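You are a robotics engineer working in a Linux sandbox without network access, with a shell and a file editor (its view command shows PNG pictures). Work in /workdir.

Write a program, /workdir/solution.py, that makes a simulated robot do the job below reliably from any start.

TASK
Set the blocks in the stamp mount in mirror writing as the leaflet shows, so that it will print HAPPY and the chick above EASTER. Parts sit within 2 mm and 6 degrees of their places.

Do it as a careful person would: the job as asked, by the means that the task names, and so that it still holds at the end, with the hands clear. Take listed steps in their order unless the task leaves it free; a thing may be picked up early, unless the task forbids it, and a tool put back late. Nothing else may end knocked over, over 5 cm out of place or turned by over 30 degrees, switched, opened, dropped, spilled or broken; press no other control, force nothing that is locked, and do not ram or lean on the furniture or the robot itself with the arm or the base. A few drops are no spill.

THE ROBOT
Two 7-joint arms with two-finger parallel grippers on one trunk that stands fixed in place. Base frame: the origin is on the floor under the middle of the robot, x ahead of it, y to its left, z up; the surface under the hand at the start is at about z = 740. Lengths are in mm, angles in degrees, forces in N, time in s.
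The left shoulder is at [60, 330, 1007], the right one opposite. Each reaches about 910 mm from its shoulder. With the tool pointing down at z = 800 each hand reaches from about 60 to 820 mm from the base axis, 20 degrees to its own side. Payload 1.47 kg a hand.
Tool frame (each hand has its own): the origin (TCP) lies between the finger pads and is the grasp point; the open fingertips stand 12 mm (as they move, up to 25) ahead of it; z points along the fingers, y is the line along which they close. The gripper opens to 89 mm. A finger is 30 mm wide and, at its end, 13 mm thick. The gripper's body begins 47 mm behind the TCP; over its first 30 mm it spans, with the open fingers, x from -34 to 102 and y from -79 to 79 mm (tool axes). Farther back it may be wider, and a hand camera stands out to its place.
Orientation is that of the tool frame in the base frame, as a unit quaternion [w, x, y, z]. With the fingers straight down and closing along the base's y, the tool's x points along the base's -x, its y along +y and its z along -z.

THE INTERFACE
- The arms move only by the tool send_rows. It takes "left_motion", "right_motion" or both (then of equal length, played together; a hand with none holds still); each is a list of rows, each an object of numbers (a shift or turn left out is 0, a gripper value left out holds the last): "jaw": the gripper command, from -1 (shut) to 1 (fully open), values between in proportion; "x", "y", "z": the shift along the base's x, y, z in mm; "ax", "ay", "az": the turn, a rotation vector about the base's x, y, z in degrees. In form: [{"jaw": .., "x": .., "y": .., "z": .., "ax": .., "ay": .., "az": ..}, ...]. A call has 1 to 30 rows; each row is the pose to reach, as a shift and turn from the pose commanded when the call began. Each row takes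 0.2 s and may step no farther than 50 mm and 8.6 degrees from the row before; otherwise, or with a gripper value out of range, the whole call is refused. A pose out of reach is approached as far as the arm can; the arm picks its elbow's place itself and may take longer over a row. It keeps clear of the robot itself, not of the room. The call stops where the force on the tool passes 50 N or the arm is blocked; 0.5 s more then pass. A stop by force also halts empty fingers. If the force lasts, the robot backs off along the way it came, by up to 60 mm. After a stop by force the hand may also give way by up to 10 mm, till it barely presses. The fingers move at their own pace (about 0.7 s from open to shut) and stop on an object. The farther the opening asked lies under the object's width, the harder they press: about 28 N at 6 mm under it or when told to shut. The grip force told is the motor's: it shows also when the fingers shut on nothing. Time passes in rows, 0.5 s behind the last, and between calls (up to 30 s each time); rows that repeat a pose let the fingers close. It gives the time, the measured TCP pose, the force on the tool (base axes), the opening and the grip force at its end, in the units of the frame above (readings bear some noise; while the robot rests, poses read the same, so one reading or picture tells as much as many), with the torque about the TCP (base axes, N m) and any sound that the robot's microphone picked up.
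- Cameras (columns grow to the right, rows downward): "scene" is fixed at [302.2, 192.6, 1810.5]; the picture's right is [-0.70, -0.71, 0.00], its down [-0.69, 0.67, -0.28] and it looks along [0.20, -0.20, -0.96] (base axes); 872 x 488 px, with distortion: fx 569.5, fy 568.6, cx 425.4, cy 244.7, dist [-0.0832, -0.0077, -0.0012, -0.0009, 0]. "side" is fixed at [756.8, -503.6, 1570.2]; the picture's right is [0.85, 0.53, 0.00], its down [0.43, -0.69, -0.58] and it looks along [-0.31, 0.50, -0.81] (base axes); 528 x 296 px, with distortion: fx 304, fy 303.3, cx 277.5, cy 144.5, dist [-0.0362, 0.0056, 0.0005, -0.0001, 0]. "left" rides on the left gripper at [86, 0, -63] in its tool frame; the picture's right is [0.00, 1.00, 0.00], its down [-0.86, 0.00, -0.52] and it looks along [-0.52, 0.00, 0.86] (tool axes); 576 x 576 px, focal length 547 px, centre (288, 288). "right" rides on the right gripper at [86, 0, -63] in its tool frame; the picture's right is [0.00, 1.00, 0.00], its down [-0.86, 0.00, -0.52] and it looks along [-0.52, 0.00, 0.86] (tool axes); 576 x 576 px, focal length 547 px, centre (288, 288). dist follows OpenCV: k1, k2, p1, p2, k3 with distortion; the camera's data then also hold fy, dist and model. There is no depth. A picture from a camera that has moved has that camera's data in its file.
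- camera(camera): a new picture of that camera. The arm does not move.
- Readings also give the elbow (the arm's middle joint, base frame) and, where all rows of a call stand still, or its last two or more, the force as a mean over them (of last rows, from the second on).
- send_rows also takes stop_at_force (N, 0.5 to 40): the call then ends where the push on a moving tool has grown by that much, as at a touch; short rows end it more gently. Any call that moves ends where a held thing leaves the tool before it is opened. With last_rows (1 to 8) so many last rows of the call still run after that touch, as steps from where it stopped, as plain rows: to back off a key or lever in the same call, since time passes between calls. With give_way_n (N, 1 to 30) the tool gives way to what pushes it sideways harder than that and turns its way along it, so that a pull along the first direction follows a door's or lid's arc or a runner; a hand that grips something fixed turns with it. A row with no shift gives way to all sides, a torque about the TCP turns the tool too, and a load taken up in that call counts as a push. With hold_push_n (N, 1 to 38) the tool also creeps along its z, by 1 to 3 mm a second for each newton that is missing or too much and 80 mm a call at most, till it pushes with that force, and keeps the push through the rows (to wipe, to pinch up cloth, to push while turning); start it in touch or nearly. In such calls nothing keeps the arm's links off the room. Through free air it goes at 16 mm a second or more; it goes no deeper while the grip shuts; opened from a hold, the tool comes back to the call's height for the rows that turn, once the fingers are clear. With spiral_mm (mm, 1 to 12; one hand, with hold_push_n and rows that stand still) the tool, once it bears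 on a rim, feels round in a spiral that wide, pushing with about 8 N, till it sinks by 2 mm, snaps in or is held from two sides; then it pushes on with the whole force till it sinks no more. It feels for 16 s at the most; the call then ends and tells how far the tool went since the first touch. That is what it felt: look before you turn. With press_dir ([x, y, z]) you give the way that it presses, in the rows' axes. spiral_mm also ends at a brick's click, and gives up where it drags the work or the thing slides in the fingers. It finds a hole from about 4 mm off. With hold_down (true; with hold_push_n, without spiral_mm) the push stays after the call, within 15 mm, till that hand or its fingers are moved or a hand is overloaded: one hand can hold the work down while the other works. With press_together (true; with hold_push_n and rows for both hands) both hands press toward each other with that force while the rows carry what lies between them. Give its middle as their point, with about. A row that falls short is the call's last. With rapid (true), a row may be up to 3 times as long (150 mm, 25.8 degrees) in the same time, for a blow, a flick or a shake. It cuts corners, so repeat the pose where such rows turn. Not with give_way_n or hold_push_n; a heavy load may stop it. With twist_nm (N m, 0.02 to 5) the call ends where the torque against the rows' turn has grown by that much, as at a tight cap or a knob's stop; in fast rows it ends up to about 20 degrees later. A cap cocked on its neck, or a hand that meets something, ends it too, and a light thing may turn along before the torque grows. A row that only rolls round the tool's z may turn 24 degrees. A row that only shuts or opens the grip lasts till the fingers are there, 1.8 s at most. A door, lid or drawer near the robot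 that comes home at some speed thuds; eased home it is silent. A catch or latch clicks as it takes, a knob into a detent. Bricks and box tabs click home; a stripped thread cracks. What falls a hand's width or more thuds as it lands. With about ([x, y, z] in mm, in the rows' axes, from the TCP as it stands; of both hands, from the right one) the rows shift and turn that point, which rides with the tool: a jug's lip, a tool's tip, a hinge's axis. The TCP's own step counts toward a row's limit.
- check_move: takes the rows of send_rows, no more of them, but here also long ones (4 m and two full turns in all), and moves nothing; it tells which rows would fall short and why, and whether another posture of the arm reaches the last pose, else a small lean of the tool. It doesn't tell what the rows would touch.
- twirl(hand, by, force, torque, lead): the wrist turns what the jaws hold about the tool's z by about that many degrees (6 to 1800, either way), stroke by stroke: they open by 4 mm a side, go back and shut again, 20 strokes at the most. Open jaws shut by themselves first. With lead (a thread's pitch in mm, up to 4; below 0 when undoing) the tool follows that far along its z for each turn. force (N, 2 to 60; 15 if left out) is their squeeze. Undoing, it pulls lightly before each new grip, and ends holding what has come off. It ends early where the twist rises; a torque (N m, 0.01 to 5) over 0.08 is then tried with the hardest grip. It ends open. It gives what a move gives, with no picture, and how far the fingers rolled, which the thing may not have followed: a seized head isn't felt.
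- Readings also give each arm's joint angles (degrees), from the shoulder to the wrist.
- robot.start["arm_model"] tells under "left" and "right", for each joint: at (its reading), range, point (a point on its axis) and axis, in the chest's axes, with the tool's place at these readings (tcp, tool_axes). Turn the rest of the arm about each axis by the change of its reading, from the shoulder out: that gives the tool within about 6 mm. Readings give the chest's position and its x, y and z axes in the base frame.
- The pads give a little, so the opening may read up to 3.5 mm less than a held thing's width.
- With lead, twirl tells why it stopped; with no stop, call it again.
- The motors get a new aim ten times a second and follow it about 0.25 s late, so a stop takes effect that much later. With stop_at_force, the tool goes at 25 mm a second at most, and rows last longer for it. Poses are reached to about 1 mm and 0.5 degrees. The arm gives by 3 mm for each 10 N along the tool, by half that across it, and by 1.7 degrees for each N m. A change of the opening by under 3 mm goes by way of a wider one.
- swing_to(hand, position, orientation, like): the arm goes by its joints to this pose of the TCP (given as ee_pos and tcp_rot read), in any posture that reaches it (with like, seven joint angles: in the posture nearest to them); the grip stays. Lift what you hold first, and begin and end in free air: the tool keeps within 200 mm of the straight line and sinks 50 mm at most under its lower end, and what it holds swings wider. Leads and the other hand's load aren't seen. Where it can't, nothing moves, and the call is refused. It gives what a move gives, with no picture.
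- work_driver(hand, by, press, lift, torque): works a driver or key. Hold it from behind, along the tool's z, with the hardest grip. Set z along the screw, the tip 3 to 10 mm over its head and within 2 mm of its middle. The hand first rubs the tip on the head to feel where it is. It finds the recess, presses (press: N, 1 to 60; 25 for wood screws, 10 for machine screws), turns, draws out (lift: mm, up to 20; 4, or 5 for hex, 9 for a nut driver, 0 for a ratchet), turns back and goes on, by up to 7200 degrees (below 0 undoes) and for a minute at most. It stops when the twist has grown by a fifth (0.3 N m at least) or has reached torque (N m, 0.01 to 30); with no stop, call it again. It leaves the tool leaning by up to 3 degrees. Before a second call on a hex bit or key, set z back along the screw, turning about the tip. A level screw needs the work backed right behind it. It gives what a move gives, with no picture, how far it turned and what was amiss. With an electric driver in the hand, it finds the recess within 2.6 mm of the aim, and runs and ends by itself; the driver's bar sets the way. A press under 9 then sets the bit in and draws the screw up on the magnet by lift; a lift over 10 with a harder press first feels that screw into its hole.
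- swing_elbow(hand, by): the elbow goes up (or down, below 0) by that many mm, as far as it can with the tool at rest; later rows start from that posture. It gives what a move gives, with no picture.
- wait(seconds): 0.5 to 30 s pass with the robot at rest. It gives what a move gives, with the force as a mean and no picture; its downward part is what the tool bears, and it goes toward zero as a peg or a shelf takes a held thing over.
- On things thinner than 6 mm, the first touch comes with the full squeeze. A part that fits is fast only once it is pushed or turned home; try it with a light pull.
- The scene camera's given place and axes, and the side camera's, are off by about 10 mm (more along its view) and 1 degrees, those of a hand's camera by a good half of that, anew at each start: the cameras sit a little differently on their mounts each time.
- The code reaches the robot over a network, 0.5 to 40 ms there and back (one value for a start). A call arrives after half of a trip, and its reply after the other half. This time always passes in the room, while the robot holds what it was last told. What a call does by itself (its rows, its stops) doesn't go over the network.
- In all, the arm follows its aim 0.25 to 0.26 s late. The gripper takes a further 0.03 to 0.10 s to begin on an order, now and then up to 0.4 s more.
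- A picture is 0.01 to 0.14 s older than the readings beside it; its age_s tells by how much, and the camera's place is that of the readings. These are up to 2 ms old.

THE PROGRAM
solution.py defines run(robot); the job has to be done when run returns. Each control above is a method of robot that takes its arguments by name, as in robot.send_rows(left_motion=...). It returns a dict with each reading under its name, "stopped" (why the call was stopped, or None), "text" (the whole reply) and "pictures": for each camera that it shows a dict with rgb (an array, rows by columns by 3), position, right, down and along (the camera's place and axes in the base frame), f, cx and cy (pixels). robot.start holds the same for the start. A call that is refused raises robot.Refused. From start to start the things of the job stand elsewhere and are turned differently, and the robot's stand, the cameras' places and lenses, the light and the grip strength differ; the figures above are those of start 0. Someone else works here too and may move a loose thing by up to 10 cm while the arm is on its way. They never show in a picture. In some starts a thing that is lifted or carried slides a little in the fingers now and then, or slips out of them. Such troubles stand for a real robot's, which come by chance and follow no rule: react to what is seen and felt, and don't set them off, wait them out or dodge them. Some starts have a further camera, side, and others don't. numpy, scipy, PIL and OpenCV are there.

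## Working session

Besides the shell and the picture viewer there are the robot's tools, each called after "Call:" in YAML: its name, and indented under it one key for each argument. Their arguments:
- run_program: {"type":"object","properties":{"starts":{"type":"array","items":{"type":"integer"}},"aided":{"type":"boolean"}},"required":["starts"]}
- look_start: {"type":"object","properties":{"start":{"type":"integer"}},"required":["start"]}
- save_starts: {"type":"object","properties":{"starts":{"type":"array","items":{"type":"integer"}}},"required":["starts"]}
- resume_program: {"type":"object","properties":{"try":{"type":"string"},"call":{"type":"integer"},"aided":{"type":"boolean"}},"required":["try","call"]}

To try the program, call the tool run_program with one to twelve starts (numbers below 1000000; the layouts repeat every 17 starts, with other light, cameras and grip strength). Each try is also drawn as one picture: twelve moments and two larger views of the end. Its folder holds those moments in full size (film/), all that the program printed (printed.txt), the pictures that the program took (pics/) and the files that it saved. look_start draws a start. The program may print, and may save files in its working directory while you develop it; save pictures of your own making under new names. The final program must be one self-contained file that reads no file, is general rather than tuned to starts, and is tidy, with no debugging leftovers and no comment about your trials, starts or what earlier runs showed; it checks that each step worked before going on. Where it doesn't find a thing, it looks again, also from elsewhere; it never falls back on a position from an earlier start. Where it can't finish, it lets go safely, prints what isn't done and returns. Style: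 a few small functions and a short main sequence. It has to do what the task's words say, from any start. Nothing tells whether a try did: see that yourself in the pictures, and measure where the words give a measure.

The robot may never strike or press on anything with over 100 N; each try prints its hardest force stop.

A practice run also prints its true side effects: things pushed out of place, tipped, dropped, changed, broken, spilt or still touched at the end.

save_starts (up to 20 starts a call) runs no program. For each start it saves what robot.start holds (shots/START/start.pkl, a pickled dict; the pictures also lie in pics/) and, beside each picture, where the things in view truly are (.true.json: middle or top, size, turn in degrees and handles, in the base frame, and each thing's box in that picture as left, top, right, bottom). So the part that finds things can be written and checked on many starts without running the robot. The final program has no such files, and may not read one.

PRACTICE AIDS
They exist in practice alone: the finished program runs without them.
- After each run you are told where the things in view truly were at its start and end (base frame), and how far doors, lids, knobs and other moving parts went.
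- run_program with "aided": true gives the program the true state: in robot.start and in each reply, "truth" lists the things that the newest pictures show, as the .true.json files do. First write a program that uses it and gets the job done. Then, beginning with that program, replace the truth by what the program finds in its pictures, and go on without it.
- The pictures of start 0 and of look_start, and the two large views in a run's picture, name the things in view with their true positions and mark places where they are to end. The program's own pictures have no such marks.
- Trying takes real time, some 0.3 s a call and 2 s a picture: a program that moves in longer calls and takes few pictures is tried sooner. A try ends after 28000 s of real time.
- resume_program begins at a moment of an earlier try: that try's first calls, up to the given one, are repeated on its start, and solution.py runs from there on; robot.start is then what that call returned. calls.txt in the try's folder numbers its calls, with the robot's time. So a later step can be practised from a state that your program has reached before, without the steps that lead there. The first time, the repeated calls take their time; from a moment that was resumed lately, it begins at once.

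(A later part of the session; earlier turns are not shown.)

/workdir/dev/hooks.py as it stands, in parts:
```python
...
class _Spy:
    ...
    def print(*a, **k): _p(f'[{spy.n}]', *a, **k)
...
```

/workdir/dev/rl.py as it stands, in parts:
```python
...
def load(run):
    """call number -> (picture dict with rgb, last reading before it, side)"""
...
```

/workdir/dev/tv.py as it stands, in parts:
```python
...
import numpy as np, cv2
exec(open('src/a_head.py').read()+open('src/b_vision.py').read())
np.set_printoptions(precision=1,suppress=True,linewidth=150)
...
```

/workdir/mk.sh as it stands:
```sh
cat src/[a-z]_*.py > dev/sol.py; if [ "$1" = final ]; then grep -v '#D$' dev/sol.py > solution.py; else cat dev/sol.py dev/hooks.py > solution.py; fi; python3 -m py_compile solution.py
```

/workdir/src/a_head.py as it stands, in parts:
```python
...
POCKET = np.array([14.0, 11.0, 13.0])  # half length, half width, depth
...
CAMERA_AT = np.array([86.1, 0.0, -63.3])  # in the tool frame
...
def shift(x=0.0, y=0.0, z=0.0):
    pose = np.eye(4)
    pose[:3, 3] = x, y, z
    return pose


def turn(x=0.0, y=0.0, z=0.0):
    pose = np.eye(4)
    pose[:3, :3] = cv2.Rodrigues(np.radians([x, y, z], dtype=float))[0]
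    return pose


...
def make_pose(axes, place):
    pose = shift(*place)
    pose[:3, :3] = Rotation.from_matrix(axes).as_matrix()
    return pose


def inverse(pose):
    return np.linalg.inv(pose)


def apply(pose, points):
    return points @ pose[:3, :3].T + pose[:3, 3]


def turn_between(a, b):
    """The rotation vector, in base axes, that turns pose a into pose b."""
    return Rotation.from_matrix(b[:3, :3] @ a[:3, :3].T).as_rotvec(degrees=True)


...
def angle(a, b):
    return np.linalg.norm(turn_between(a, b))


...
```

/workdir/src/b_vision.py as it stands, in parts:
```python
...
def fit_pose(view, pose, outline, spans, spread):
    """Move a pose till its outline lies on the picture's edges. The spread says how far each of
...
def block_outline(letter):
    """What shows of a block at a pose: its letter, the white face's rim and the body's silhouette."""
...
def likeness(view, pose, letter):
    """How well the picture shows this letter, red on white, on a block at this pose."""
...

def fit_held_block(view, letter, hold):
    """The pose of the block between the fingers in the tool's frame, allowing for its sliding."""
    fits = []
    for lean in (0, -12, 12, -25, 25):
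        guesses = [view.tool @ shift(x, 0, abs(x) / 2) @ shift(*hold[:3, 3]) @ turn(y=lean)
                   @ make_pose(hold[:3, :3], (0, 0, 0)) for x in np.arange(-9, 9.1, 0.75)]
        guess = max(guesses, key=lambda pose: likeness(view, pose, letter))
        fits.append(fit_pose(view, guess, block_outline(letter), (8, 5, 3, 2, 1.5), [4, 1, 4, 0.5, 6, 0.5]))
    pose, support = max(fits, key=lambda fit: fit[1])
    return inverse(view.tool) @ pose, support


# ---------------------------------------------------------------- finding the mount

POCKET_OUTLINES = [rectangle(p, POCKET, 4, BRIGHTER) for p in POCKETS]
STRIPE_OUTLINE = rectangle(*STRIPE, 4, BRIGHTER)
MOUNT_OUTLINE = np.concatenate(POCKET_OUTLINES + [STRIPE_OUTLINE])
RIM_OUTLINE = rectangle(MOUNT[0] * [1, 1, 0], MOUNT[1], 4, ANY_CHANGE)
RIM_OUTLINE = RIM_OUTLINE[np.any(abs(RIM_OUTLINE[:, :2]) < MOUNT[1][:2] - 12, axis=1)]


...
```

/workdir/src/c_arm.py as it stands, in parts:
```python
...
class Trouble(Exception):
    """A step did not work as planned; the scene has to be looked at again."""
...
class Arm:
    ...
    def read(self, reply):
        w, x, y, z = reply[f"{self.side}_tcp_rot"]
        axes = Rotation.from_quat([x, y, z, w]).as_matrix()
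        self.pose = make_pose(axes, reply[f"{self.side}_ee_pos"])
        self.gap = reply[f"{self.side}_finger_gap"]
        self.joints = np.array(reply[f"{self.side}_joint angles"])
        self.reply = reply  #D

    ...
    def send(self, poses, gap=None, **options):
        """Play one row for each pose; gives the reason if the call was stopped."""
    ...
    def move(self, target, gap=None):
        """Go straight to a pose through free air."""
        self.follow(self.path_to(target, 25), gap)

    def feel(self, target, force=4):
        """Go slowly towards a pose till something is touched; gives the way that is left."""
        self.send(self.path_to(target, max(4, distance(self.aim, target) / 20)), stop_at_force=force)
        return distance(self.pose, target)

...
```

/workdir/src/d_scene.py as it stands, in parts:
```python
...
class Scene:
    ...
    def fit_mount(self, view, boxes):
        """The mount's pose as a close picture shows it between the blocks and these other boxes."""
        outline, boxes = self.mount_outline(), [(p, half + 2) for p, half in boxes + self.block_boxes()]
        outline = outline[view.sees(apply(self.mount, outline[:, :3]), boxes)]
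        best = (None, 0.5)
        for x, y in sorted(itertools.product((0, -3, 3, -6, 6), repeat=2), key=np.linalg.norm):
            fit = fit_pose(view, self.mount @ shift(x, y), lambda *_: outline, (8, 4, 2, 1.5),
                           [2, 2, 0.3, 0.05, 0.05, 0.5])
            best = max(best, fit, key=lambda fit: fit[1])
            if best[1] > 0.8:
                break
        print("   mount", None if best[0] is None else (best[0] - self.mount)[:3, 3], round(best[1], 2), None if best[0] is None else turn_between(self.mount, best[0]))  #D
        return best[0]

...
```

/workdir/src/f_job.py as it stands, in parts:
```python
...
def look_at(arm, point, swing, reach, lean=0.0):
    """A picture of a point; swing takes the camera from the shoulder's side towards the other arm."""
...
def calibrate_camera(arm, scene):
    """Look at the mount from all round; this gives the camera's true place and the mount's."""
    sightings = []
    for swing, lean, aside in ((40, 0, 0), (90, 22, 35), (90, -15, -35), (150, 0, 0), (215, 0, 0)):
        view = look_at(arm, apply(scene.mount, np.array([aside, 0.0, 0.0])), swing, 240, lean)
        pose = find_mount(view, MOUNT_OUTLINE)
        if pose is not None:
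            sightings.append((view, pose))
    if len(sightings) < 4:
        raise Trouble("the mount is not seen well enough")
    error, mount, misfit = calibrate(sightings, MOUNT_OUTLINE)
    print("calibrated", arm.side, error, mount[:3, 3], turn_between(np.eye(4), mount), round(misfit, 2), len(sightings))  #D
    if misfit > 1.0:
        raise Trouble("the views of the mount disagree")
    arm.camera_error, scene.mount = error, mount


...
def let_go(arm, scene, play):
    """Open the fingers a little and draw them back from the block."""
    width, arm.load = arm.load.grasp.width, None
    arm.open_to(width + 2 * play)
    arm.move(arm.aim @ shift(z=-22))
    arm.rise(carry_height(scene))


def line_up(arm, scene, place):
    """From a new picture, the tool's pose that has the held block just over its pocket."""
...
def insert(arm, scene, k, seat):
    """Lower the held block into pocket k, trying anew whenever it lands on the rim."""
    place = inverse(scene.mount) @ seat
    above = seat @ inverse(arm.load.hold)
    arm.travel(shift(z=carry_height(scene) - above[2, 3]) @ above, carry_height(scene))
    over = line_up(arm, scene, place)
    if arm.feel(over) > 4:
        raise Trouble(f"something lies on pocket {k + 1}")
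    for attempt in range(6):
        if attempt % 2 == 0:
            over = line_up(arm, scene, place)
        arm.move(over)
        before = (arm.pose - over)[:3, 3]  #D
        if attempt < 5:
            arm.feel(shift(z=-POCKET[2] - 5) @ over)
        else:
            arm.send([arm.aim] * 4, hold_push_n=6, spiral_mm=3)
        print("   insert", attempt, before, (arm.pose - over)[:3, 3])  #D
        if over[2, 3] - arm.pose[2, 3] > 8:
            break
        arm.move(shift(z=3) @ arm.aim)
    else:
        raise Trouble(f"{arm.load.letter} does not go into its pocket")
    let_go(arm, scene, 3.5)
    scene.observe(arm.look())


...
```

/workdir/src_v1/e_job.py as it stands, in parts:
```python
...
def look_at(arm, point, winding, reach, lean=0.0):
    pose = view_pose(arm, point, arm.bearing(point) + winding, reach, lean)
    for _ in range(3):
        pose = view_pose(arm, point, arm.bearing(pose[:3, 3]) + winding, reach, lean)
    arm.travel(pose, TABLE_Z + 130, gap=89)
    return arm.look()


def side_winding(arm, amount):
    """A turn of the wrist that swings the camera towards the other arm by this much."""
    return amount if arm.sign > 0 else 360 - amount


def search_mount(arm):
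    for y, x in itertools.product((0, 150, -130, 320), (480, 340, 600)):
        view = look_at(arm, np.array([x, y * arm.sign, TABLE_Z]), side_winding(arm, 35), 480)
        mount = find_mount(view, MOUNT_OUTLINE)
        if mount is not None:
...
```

Call:
run_program:
  starts: [0]

```text
start 0: the program ran to its end; ended at 567 s after 382 calls; force stops 0; side effects: none; picture: runs/007_start0/film.png
truly, at the start (base frame, mm): letter block middle [649.0, 40.0, 764.0], turned 15.0 degrees; letter block middle [651.0, 197.0, 764.0], turned -146.0 degrees; letter block middle [382.0, 21.0, 764.0], turned 82.0 degrees; letter block middle [603.0, 363.0, 764.0], turned -49.0 degrees; letter block middle [601.0, 39.0, 764.0], turned -28.0 degrees; chick picture block middle [540.0, -102.0, 764.0], turned -92.0 degrees; letter block middle [346.0, -100.0, 756.0], turned 169.0 degrees; letter block middle [501.0, 224.0, 764.0], turned -60.0 degrees; letter block middle [618.0, -172.0, 764.0], turned 17.0 degrees; letter block middle [394.0, 68.0, 764.0], turned 51.0 degrees; letter block middle [665.0, -297.0, 764.0], turned 117.0 degrees; letter block middle [692.0, 216.0, 764.0], turned -4.0 degrees; stamp mount middle [500.0, 25.0, 767.0], turned -90.0 degrees; stamp parts board middle [530.0, 25.0, 748.0], turned -90.0 degrees
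truly, at the end (base frame, mm): letter block middle [527.0, -43.0, 789.0], turned -90.0 degrees; letter block middle [475.0, -16.0, 789.0], turned -90.0 degrees; letter block middle [527.0, 38.0, 789.0], turned -90.0 degrees; letter block middle [527.0, 11.0, 789.0], turned -90.0 degrees; letter block middle [527.0, 65.0, 789.0], turned -90.0 degrees; chick picture block middle [527.0, 92.0, 789.0], turned -90.0 degrees; letter block middle [475.0, 65.0, 789.0], turned -90.0 degrees; letter block middle [527.0, -16.0, 789.0], turned -90.0 degrees; letter block middle [475.0, 11.0, 789.0], turned -90.0 degrees; letter block middle [475.0, 38.0, 789.0], turned -90.0 degrees; letter block middle [475.0, -43.0, 789.0], turned -90.0 degrees; letter block middle [475.0, 92.0, 789.0], turned -90.0 degrees; blue t-shirt middle [461.0, -688.0, 763.0]
]
[297]    hold [ 1.49 -0.15 30.53] slid [-1.54 -0.18  1.25] [-0.07 -1.03 -0.02] 0.85 0.93
[297]    mount [-0.33  0.68  0.01] 1.0 [ 0.01 -0.    0.03]
[299]    insert 0 [ 0.2  -0.76  0.28] [ 0.8  -0.16 -3.52]
[302]    insert 1 [0.6  0.04 0.18] [ 0.2   0.14 -3.52]
[304]    hold [ 1.85 -0.05 30.38] slid [ 0.36  0.1  -0.15] [-0.3   0.65  0.01] 0.81 0.93
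[304]    mount [-0.22  0.51  0.01] 0.99 [ 0.01 -0.    0.03]
[306]    insert 2 [-1.15  0.29 -0.68] [-0.45 -0.41 -3.18]
[309]    insert 3 [-0.15  0.69 -0.08] [ 0.55  0.59 -4.38]
[311]    hold [ 1.77 -0.05 30.46] slid [-0.08 -0.    0.08] [-0.04  0.   -0.09] 0.82 0.92
[311]    mount [-0.26  0.79  0.  ] 0.99 [ 0.01 -0.    0.04]
[313]    insert 4 [ 0.41  0.71 -0.15] [-0.49 -0.39 -3.45]
[316]    insert 5 [-0.29 -0.49 -0.15] [ -0.09   1.71 -15.95]
[326] E 10 right [346.01 -99.47 754.94] 169 0 cost 1.2 0.4 direct True [  20.3   -8.4   18.4  147.1    4.    40.9 -132.9]
[329]    grip 26.9 [-0.45  0.16  1.16]
[333]    hold [ 1.86  0.2  29.64] slid [-0.72  0.2   0.39] [-0.45  0.25  0.29] 0.83 0.92
[333]    mount [-0.63  0.   -0.22] 0.98 [-0.01  0.   -0.28]
[335]    hold [ 1.98  0.2  29.83] slid [0.12 0.01 0.19] [-0.08  0.87  0.  ] 0.7 0.92
[335]    mount [-0.72  0.   -0.07] 0.88 [-0.   -0.   -0.33]
[337]    insert 0 [ 0.19 -0.12  1.68] [  0.59   0.48 -15.62]
[346] R 11 left [692.12 216.46 762.94] -3 0 cost 1.0 0.4 direct True [ -0.3  39.7  14.6  79.7 -10.3  62.   12.1]
[349]    grip 27.3 [-0.83  0.47  0.66]
[351] Trying again, as R slipped out of the fingers.
[354]    search [535.9  130.3  772.94] 90 []
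[356] R 11 left [616.74 172.72 762.94] -34 0 cost 1.1 0.4 direct True [ -2.7  28.3  21.3  99.3 -12.2  54.7 -11.1]
[359]    grip 27.1 [-0.15  0.32 -0.04]
[362]    hold [ 2.67 -0.14 28.15] slid [-0.74 -0.14  0.11] [ 0.49  0.54 -0.26] 0.86 0.92
[362]    mount [-0.11  0.88 -0.05] 1.0 [ 0.   -0.    0.07]
[364]    hold [ 2.24 -0.06 28.49] slid [-0.43  0.09  0.34] [-0.39 -0.27 -0.25] 0.81 0.92
[364]    mount [ 0.03  0.   -0.09] 1.0 [-0.   -0.    0.05]
[366]    insert 0 [ 0.61 -0.4   1.02] [ 0.51 -0.7  -2.58]
[369]    insert 1 [-0.19 -0.8  -0.18] [ 0.31 -0.7  -2.58]
[371]    hold [ 1.94 -0.07 28.65] slid [-0.3  -0.01  0.16] [-0.1  -0.38  0.01] 0.84 0.92
[371]    mount [-0.18 -0.   -0.09] 0.9 [-0.   -0.    0.04]
[373]    insert 2 [-0.42  1.11  0.17] [ -0.32   1.21 -15.73]
[380]    mount [-0.79  0.47  0.24] 0.88 [ 0.   -0.01  0.  ]
[380]    check [0, 1, 2, 3, 4, 5, 6, 7, 8, 9, 10, 11]
[382] All twelve blocks are set.
cpu 58.273686847
```

```bash
cd /workdir; cut -c1-170 runs/007_start0/printed.txt | head -150
```

```text
[16] calibrated right [ 3.59 -2.47  6.9   0.34 -0.73  0.05  0.08] [501.07  25.52 785.49] [ 0.13  0.06 -0.11] 0.15 5
[33] calibrated left [ 3.77  1.44 -3.05  0.29 -0.45 -0.77  0.14] [501.04  25.19 785.94] [0.07 0.08 0.32] 0.34 5
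[38] leaflet [843.8  -68.2  858.41] missing []
[41] H 0 left [649.09  40.41 762.94] 15 0 cost 0.9 0.0 direct True [29.3 43.1 -4.6 72.6  3.6 64.3 38.1]
[44]    grip 27.3 [1.31 0.79 0.56]
[47]    hold [-2.17 -0.09 28.83] slid [-0.77 -0.09  0.17] [ 0.15 -0.11 -0.39] 0.82 0.9
[47]    mount [-0.31 -0.19  0.27] 0.93 [-0.   -0.01 -0.02]
[49]    hold [-1.67  0.01 28.39] slid [ 0.51  0.09 -0.44] [-0.17  0.17 -0.16] 0.8 0.92
[49]    mount [-0.48 -0.35  0.19] 0.9 [-0.01  0.01 -0.12]
[51]    insert 0 [0.01 0.96 0.2 ] [  0.21   0.46 -14.9 ]
[58] A 1 left [500.99 224.21 762.94] -60 0 cost 1.0 0.4 direct True [  5.6   5.3   7.5 130.3  -0.9  44.2 -46.7]
[61]    grip 26.9 [-0.41  0.58 -1.94]
[64]    hold [ 2.65  0.06 26.54] slid [-1.1   0.06  0.39] [-0.18  0.38 -0.05] 0.83 0.92
[64]    mount [-0.14 -0.29  0.25] 0.97 [-0.01 -0.02 -0.06]
[66]    hold [ 2.71  0.03 26.4 ] slid [ 0.06 -0.04 -0.14] [ 0.11 -0.2  -0.02] 0.79 0.92
[66]    mount [-0.42 -0.37  0.08] 0.86 [-0.02  0.   -0.  ]
[68]    insert 0 [ 0.01 -0.83 -1.46] [ 0.91 -0.53 -2.86]
[71]    insert 1 [ 0.51  0.47 -0.06] [  0.31   0.67 -15.06]
[78] P 2 left [603.46 363.27 762.94] -49 0 cost 0.7 0.4 direct True [ -5.9  20.6   2.2 108.9  -1.   50.4 -52.9]
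[81]    grip 26.7 [-0.4  -0.14 -1.84]
[84]    hold [ 2.53 -0.13 26.6 ] slid [-0.63 -0.13  0.34] [ 0.15  0.08 -0.11] 0.83 0.94
[84]    mount [ 0.07 -0.68  0.38] 0.98 [-0.01 -0.01 -0.1 ]
[86]    hold [ 1.9  -0.09 27.03] slid [-0.63  0.04  0.44] [-0.17 -0.51 -0.03] 0.8 0.93
[86]    mount [-0.14 -0.68  0.19] 0.91 [-0.02  0.01 -0.01]
[88]    insert 0 [ 0.49 -1.04  0.19] [-0.41 -0.54 -3.01]
[91]    insert 1 [ 0.39  0.16 -0.01] [-0.31 -0.84 -2.91]
[93]    hold [ 1.91 -0.11 27.03] slid [ 0.01 -0.02 -0.01] [-0.02  0.02 -0.03] 0.77 0.93
[93]    mount [-0.1  -0.37  0.36] 0.96 [-0.02  0.01 -0.01]
[95]    insert 2 [ 0.28  0.56 -0.57] [ 0.28  0.96 -4.87]
[98]    insert 3 [ 0.48 -1.34  1.13] [ 0.68 -0.44 -3.17]
[100]    hold [ 1.84 -0.12 27.12] slid [-0.07 -0.01  0.09] [ 0.07  0.04 -0.07] 0.78 0.94
[100]    mount [-0.19 -0.66  0.59] 0.92 [-0.02  0.01 -0.03]
[102]    insert 4 [-0.35  0.04 -0.49] [ 0.15 -1.06 -3.59]
[105]    insert 5 [0.35 1.14 1.01] [  0.35   1.44 -16.29]
[112] P 3 left [381.76  21.29 762.94] 82 0 cost 1.4 0.4 direct True [ 38.8   4.5   5.2 130.7  -0.9  44.8 126.6]
[115]    grip 26.7 [ 0.08 -1.32 -1.34]
[117] Trying again, as P slipped out of the fingers.
[120]    search [426.6   26.   772.94] 90 []
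[124] P 3 left [400.57  26.04 762.94] 61 0 cost 1.4 0.4 direct True [ 31.4   6.6  10.9 128.8  -1.6  44.7 104.5]
[127]    grip 18.8 [-0.22  0.49 -0.04]
[127] Trying again, as P is not between the fingers.
[133]    search [400.57  26.04 772.94] 90 []
[138] P 3 right [388.53  -1.45 762.94] 59 0 cost 1.4 0.4 direct True [ -6.2  11.1  52.2 128.  -12.6  45.6  -5.5]
[141]    grip 27.3 [0.92 0.12 0.06]
[144]    hold [ 1.83  0.16 28.49] slid [-0.62  0.16  0.34] [-0.67  0.58  0.51] 0.8 0.92
[144]    mount [-0.63 -0.03 -0.15] 0.99 [-0.01  0.01 -0.4 ]
[146]    hold [ 1.2   0.22 29.15] slid [-0.63  0.07  0.65] [-0.06  0.18  0.15] 0.71 0.9
[146]    mount [-0.39 -0.34 -0.21] 1.0 [ 0.    0.02 -0.4 ]
[148]    insert 0 [ 0.09  0.43 -0.77] [-0.01  0.63 -7.27]
[151]    insert 1 [ 0.49 -0.67  0.93] [  0.09   0.13 -15.67]
[160] Y 4 left [601.19  39.47 762.94] -28 0 cost 1.4 0.4 direct True [  7.5  36.3  27.   88.6 -18.   59.6  10.7]
[163]    grip 27.6 [1.25 0.22 0.46]
[166]    hold [ 1.11 -0.07 29.01] slid [-0.87 -0.07  0.45] [ 0.26  0.72 -0.3 ] 0.89 0.94
[166]    mount [ 0.17 -1.11  0.08] 0.99 [-0.01 -0.01 -0.25]
[168]    hold [ 0.45 -0.14 29.44] slid [-0.66 -0.07  0.44] [-0.06 -0.68 -0.05] 0.78 0.93
[168]    mount [ 0.17 -1.23  0.21] 0.99 [-0.   -0.   -0.15]
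[170]    insert 0 [-0.35 -0.95  1.18] [-0.95 -0.25 -3.12]
[173]    insert 1 [ 1.05 -0.15  0.58] [ 0.95 -0.35 -3.02]
[175]    hold [ 0.65 -0.04 29.31] slid [ 0.19  0.09 -0.14] [-0.21  0.15 -0.06] 0.79 0.93
[175]    mount [ 0.32 -1.34  0.36] 0.98 [ 0.    0.   -0.13]
[177]    insert 2 [-0.68  1.24 -0.23] [ 0.22  0.94 -4.53]
[180]    insert 3 [-0.38  0.24 -0.23] [-0.68  0.74 -4.23]
[182]    hold [ 1.2   0.04 28.92] slid [ 0.56  0.08 -0.39] [-0.1   0.51 -0.05] 0.75 0.94
[182]    mount [-0.13 -0.02  0.54] 0.99 [-0.   -0.    0.01]
[184]    insert 4 [-0.97 -0.46  0.07] [ 0.13  0.64 -4.63]
[187]    insert 5 [-0.37 -0.76  0.17] [ -0.07   0.34 -15.83]
[197] * 5 right [ 539.74 -101.48  762.94] -93 0 cost 1.3 0.4 direct True [-12.8  25.   42.9 110.2 -21.5  52.9 132.5]
[200]    grip 27.0 [-0.37  0.08 -1.54]
[203]    hold [ 2.28  0.16 27.63] slid [-0.71  0.16  1.06] [-0.43  2.24  0.3 ] 0.73 0.81
[203]    mount [-0.85  0.44 -0.41] 0.99 [-0.02  0.01 -0.38]
[205]    hold [ 2.2   0.24 27.83] slid [-0.08  0.08  0.21] [-0.28 -2.11  0.16] 0.61 0.85
[205]    mount [-0.81  0.42 -0.32] 0.99 [ 0.    0.01 -0.33]
[207]    insert 0 [-0.36  0.51  1.5 ] [ 0.94  0.91 -3.6 ]
[210]    insert 1 [-0.66  0.41 -0.1 ] [-0.06 -0.39 -2.9 ]
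[212]    hold [ 2.02  0.26 27.82] slid [-0.19  0.02 -0.01] [-0.1  -0.45 -0.06] 0.56 0.86
[212]    mount [-0.84  0.12 -0.34] 0.98 [-0.    0.01 -0.33]
[214]    insert 2 [ 0.39  0.07 -0.56] [ -0.31   1.07 -15.86]
[222] E 6 right [ 665.25 -296.04  762.94] 117 0 cost 0.4 0.0 direct True [-43.5  56.7  69.3  87.5 -54.4  74.2 -84.2]
[225]    grip 26.9 [-0.05  1.14 -0.24]
[229]    hold [-2.34  0.13 28.83] slid [-1.35  0.13  0.97] [0.01 0.33 0.16] 0.77 0.9
[229]    mount [-0.61  0.54 -0.22] 0.99 [-0.01 -0.01 -0.34]
[231]    hold [-2.17  0.17 28.68] slid [ 0.17  0.05 -0.14] [-0.04  0.01  0.14] 0.81 0.91
[231]    mount [-0.51  0.52 -0.22] 0.98 [-0.01 -0.   -0.34]
[233]    insert 0 [ 0.28  0.6  -0.45] [-0.02  0.7  -4.45]
[236]    insert 1 [-0.22 -0.1   0.35] [  0.38   0.5  -15.35]
[246] A 7 left [651.1  197.2  762.94] -146 0 cost 1.1 0.4 direct True [   1.8   33.4   13.1   90.1   -8.3   57.3 -128.4]
[249]    grip 27.4 [0.42 0.81 0.96]
[252]    hold [ 3.65  0.07 29.4 ] slid [-0.08  0.07  0.34] [-0.46  0.08 -0.08] 0.89 0.92
[252]    mount [-0.57  0.68  0.31] 0.9 [-0.01 -0.02  0.02]
[254]    hold [ 3.63  0.   29.38] slid [-0.02 -0.07 -0.03] [ 0.12 -0.12 -0.1 ] 0.75 0.92
[254]    mount [-0.54  0.99 -0.11] 0.86 [ 0.   -0.   -0.01]
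[256]    insert 0 [-0.16 -0.34 -0.28] [ 0.94 -0.74 -3.38]
[259]    insert 1 [-1.06  0.16 -0.38] [ -0.66   0.16 -15.08]
[269] S 8 right [ 618.66 -172.03  762.94] 17 0 cost 1.1 0.4 direct True [ -1.6  28.1  20.5  99.7 -11.8  54.1   5.7]
[272]    grip 27.3 [1.31 0.22 1.06]
[275]    hold [ 0.81  0.09 29.93] slid [-0.95  0.09  0.78] [-0.32  0.26  0.16] 0.88 0.91
[275]    mount [-0.4   0.71 -0.33] 1.0 [-0.    0.   -0.28]
[277]    hold [ 1.08  0.12 29.77] slid [ 0.27  0.03 -0.16] [0.04 0.29 0.16] 0.83 0.92
[277]    mount [-0.61  0.37 -0.3 ] 1.0 [-0.01 -0.   -0.34]
[279]    insert 0 [-1.44  0.03 -1.14] [ -0.04   0.53 -15.34]
[289] T 9 left [393.71  68.6  762.94] 51 0 cost 1.3 0.4 direct True [-54.6 -24.3  91.  134.2  32.3  50.   65. ]
[292]    grip 27.0 [ 1.07 -0.67  0.26]
[295]    hold [ 3.03  0.03 29.28] slid [0.11 0.03 0.93] [-0.11  0.16  0.01] 0.83 0.93
[295]    mount [-0.48 -0.   -0.  ] 0.99 [ 0.   -0.    0.08]
[297]    hold [ 1.49 -0.15 30.53] slid [-1.54 -0.18  1.25] [-0.07 -1.03 -0.02] 0.85 0.93
[297]    mount [-0.33  0.68  0.01] 1.0 [ 0.01 -0.    0.03]
[299]    insert 0 [ 0.2  -0.76  0.28] [ 0.8  -0.16 -3.52]
[302]    insert 1 [0.6  0.04 0.18] [ 0.2   0.14 -3.52]
[304]    hold [ 1.85 -0.05 30.38] slid [ 0.36  0.1  -0.15] [-0.3   0.65  0.01] 0.81 0.93
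[304]    mount [-0.22  0.51  0.01] 0.99 [ 0.01 -0.    0.03]
[306]    insert 2 [-1.15  0.29 -0.68] [-0.45 -0.41 -3.18]
[309]    insert 3 [-0.15  0.69 -0.08] [ 0.55  0.59 -4.38]
[311]    hold [ 1.77 -0.05 30.46] slid [-0.08 -0.    0.08] [-0.04  0.   -0.09] 0.82 0.92
[311]    mount [-0.26  0.79  0.  ] 0.99 [ 0.01 -0.    0.04]
[313]    insert 4 [ 0.41  0.71 -0.15] [-0.49 -0.39 -3.45]
[316]    insert 5 [-0.29 -0.49 -0.15] [ -0.09   1.71 -15.95]
[326] E 10 right [346.01 -99.47 754.94] 169 0 cost 1.2 0.4 direct True [  20.3   -8.4   18.4  147.1    4.    40.9 -132.9]
[329]    grip 26.9 [-0.45  0.16  1.16]
[333]    hold [ 1.86  0.2  29.64] slid [-0.72  0.2   0.39] [-0.45  0.25  0.29] 0.83 0.92
[333]    mount [-0.63  0.   -0.22] 0.98 [-0.01  0.   -0.28]
[335]    hold [ 1.98  0.2  29.83] slid [0.12 0.01 0.19] [-0.08  0.87  0.  ] 0.7 0.92
[335]    mount [-0.72  0.   -0.07] 0.88 [-0.   -0.   -0.33]
[337]    insert 0 [ 0.19 -0.12  1.68] [  0.59   0.48 -15.62]
[346] R 11 left [692.12 216.46 762.94] -3 0 cost 1.0 0.4 direct True [ -0.3  39.7  14.6  79.7 -10.3  62.   12.1]
[349]    grip 27.3 [-0.83  0.47  0.66]
[351] Trying again, as R slipped out of the fingers.
[354]    search [535.9  130.3  772.94] 90 []
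[356] R 11 left [616.74 172.72 762.94] -34 0 cost 1.1 0.4 direct True [ -2.7  28.3  21.3  99.3 -12.2  54.7 -11.1]
[359]    grip 27.1 [-0.15  0.32 -0.04]
[362]    hold [ 2.67 -0.14 28.15] slid [-0.74 -0.14  0.11] [ 0.49  0.54 -0.26] 0.86 0.92
[362]    mount [-0.11  0.88 -0.05] 1.0 [ 0.   -0.    0.07]
[364]    hold [ 2.24 -0.06 28.49] slid [-0.43  0.09  0.34] [-0.39 -0.27 -0.25] 0.81 0.92
[364]    mount [ 0.03  0.   -0.09] 1.0 [-0.   -0.    0.05]
[366]    insert 0 [ 0.61 -0.4   1.02] [ 0.51 -0.7  -2.58]
[369]    insert 1 [-0.19 -0.8  -0.18] [ 0.31 -0.7  -2.58]
[371]    hold [ 1.94 -0.07 28.65] slid [-0.3  -0.01  0.16] [-0.1  -0.38  0.01] 0.84 0.92
[371]    mount [-0.18 -0.   -0.09] 0.9 [-0.   -0.    0.04]
[373]    insert 2 [-0.42  1.11  0.17] [ -0.32   1.21 -15.73]
[380]    mount [-0.79  0.47  0.24] 0.88 [ 0.   -0.01  0.  ]
[380]    check [0, 1, 2, 3, 4, 5, 6, 7, 8, 9, 10, 11]
[382] All twelve blocks are set.
cpu 58.273686847
```

View /workdir/runs/007_start0/film.png

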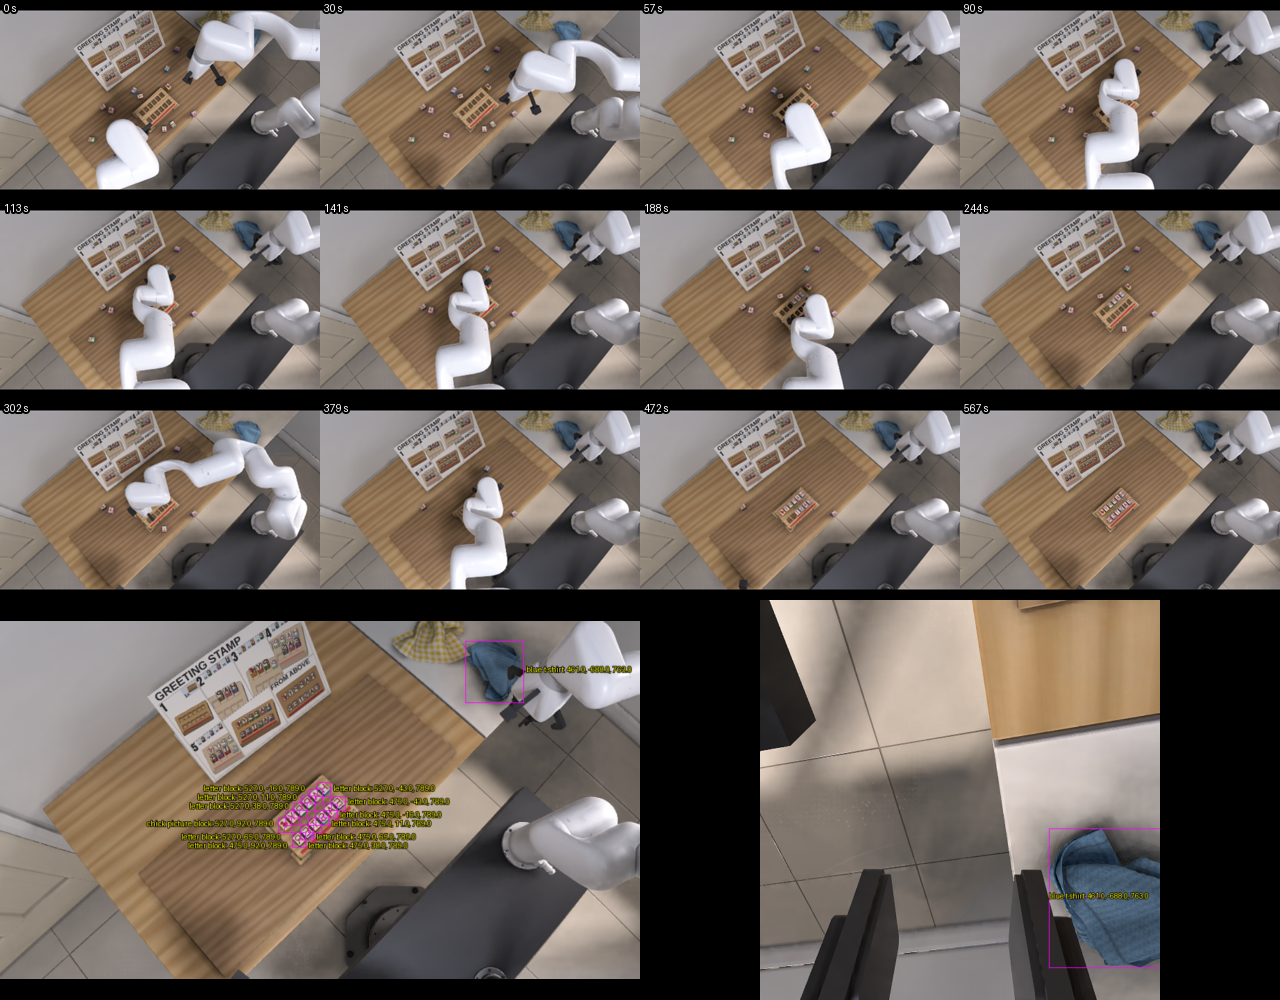

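```bash
cd /workdir; python3 - <<'EOF'
v=open('src/b_vision.py').read()
a=v.index('def fit_held_block'); b=v.index('# ---------------------------------------------------------------- finding the mount')
v=v[:a]+'''def fit_held_block(view, letter, hold):
    """The pose of the block between the fingers, in the tool's frame. Its depth and lean are
    better known from the grasp than from the picture, unless it has clearly slid."""
    outline, fits = block_outline(letter), []
    for lean in (0, -12, 12, -25, 25):
        guesses = [view.tool @ shift(x, 0, abs(x) / 2) @ shift(*hold[:3, 3]) @ turn(y=lean)
                   @ make_pose(hold[:3, :3], (0, 0, 0)) for x in np.arange(-9, 9.1, 0.75)]
        guess = max(guesses, key=lambda pose: likeness(view, pose, letter))
        fits.append(fit_pose(view, guess, outline, (8, 5, 3, 2, 1.5), [4, 1, 4, 0.5, 6, 0.5]))
    pose, support = max(fits, key=lambda fit: fit[1])
    seen = inverse(view.tool) @ pose
    print("   free", seen[:3, 3], (seen - hold)[:3, 3], turn_between(hold, seen), round(support, 2))  #D
    if abs(seen[2, 3] - hold[2, 3]) < 1.6 and angle(seen, hold) < 3.5:
        way = seen[:3, 3] - CAMERA_AT
        guess = make_pose(hold[:3, :3], seen[:3, 3] + way * (hold[2, 3] - seen[2, 3]) / way[2])
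        pose, _ = fit_pose(view, view.tool @ guess, outline, (4, 3), [2, 1, 0.01, 0.01, 0.01, 0.5])
    return inverse(view.tool) @ pose, support


'''+v[b:]
open('src/b_vision.py','w').write(v)
s=open('src/d_scene.py').read()
s=s.replace("[2, 2, 0.3, 0.05, 0.05, 0.5]","[2, 2, 0.01, 0.01, 0.01, 0.5]")
open('src/d_scene.py','w').write(s)
j=open('src/f_job.py').read()
j=j.replace('''    for swing, lean, aside in ((40, 0, 0), (90, 22, 35), (90, -15, -35), (150, 0, 0), (215, 0, 0)):
        view = look_at(arm, apply(scene.mount, np.array([aside, 0.0, 0.0])), swing, 240, lean)
''','''    for swing, lean, aside, reach in ((40, 0, 0, 360), (90, 22, 35, 240), (90, -15, -35, 280),
                                      (150, 0, 0, 230), (215, 0, 0, 230)):
        view = look_at(arm, apply(scene.mount, np.array([aside, 0.0, 0.0])), swing, reach, lean)
''')
a=j.index("    for attempt in range(6):\n        if attempt % 2"); b=j.index("    let_go(arm, scene, 3.5)")
j=j[:a]+'''    for _ in range(3):
        over = line_up(arm, scene, place)
        arm.move(over)
        before = (arm.pose - over)[:3, 3]  #D
        arm.feel(shift(z=-POCKET[2] - 5) @ over, force=6)
        print("   insert", before, (arm.pose - over)[:3, 3], "tool", (inverse(over) @ arm.pose)[:2, 3])  #D
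        if over[2, 3] - arm.pose[2, 3] < POCKET[2]:
            arm.send([arm.aim] * 4, hold_push_n=8, spiral_mm=3)
            print("   spiral", (arm.pose - over)[:3, 3], "tool", (inverse(over) @ arm.pose)[:2, 3], arm.reply["stopped"])  #D
        if over[2, 3] - arm.pose[2, 3] > 8:
            break
        arm.move(shift(z=over[2, 3] - arm.aim[2, 3] + 1) @ arm.aim)
    else:
        raise Trouble(f"{arm.load.letter} does not go into its pocket")
'''+j[b:]
open('src/f_job.py','w').write(j)
EOF
sh mk.sh
cat > dev/judge.py <<'EOF'
import sys,re
for d in sys.argv[1:]:
    t=open(d+'/printed.txt').read()
    n=lambda s: len(re.findall(s,t))
    print(d,'inserts',n('   insert'),'spirals',n('   spiral'),'setdowns',n('set down'),'searches',n('   search'),re.findall('cpu \d+',t))
    for l in t.split('\n'):
        if 'Trying' in l or 'Not set' in l or 'Error' in l or 'twelve' in l: print('    ',l[:200])
EOF
```

```text
(no output)
```

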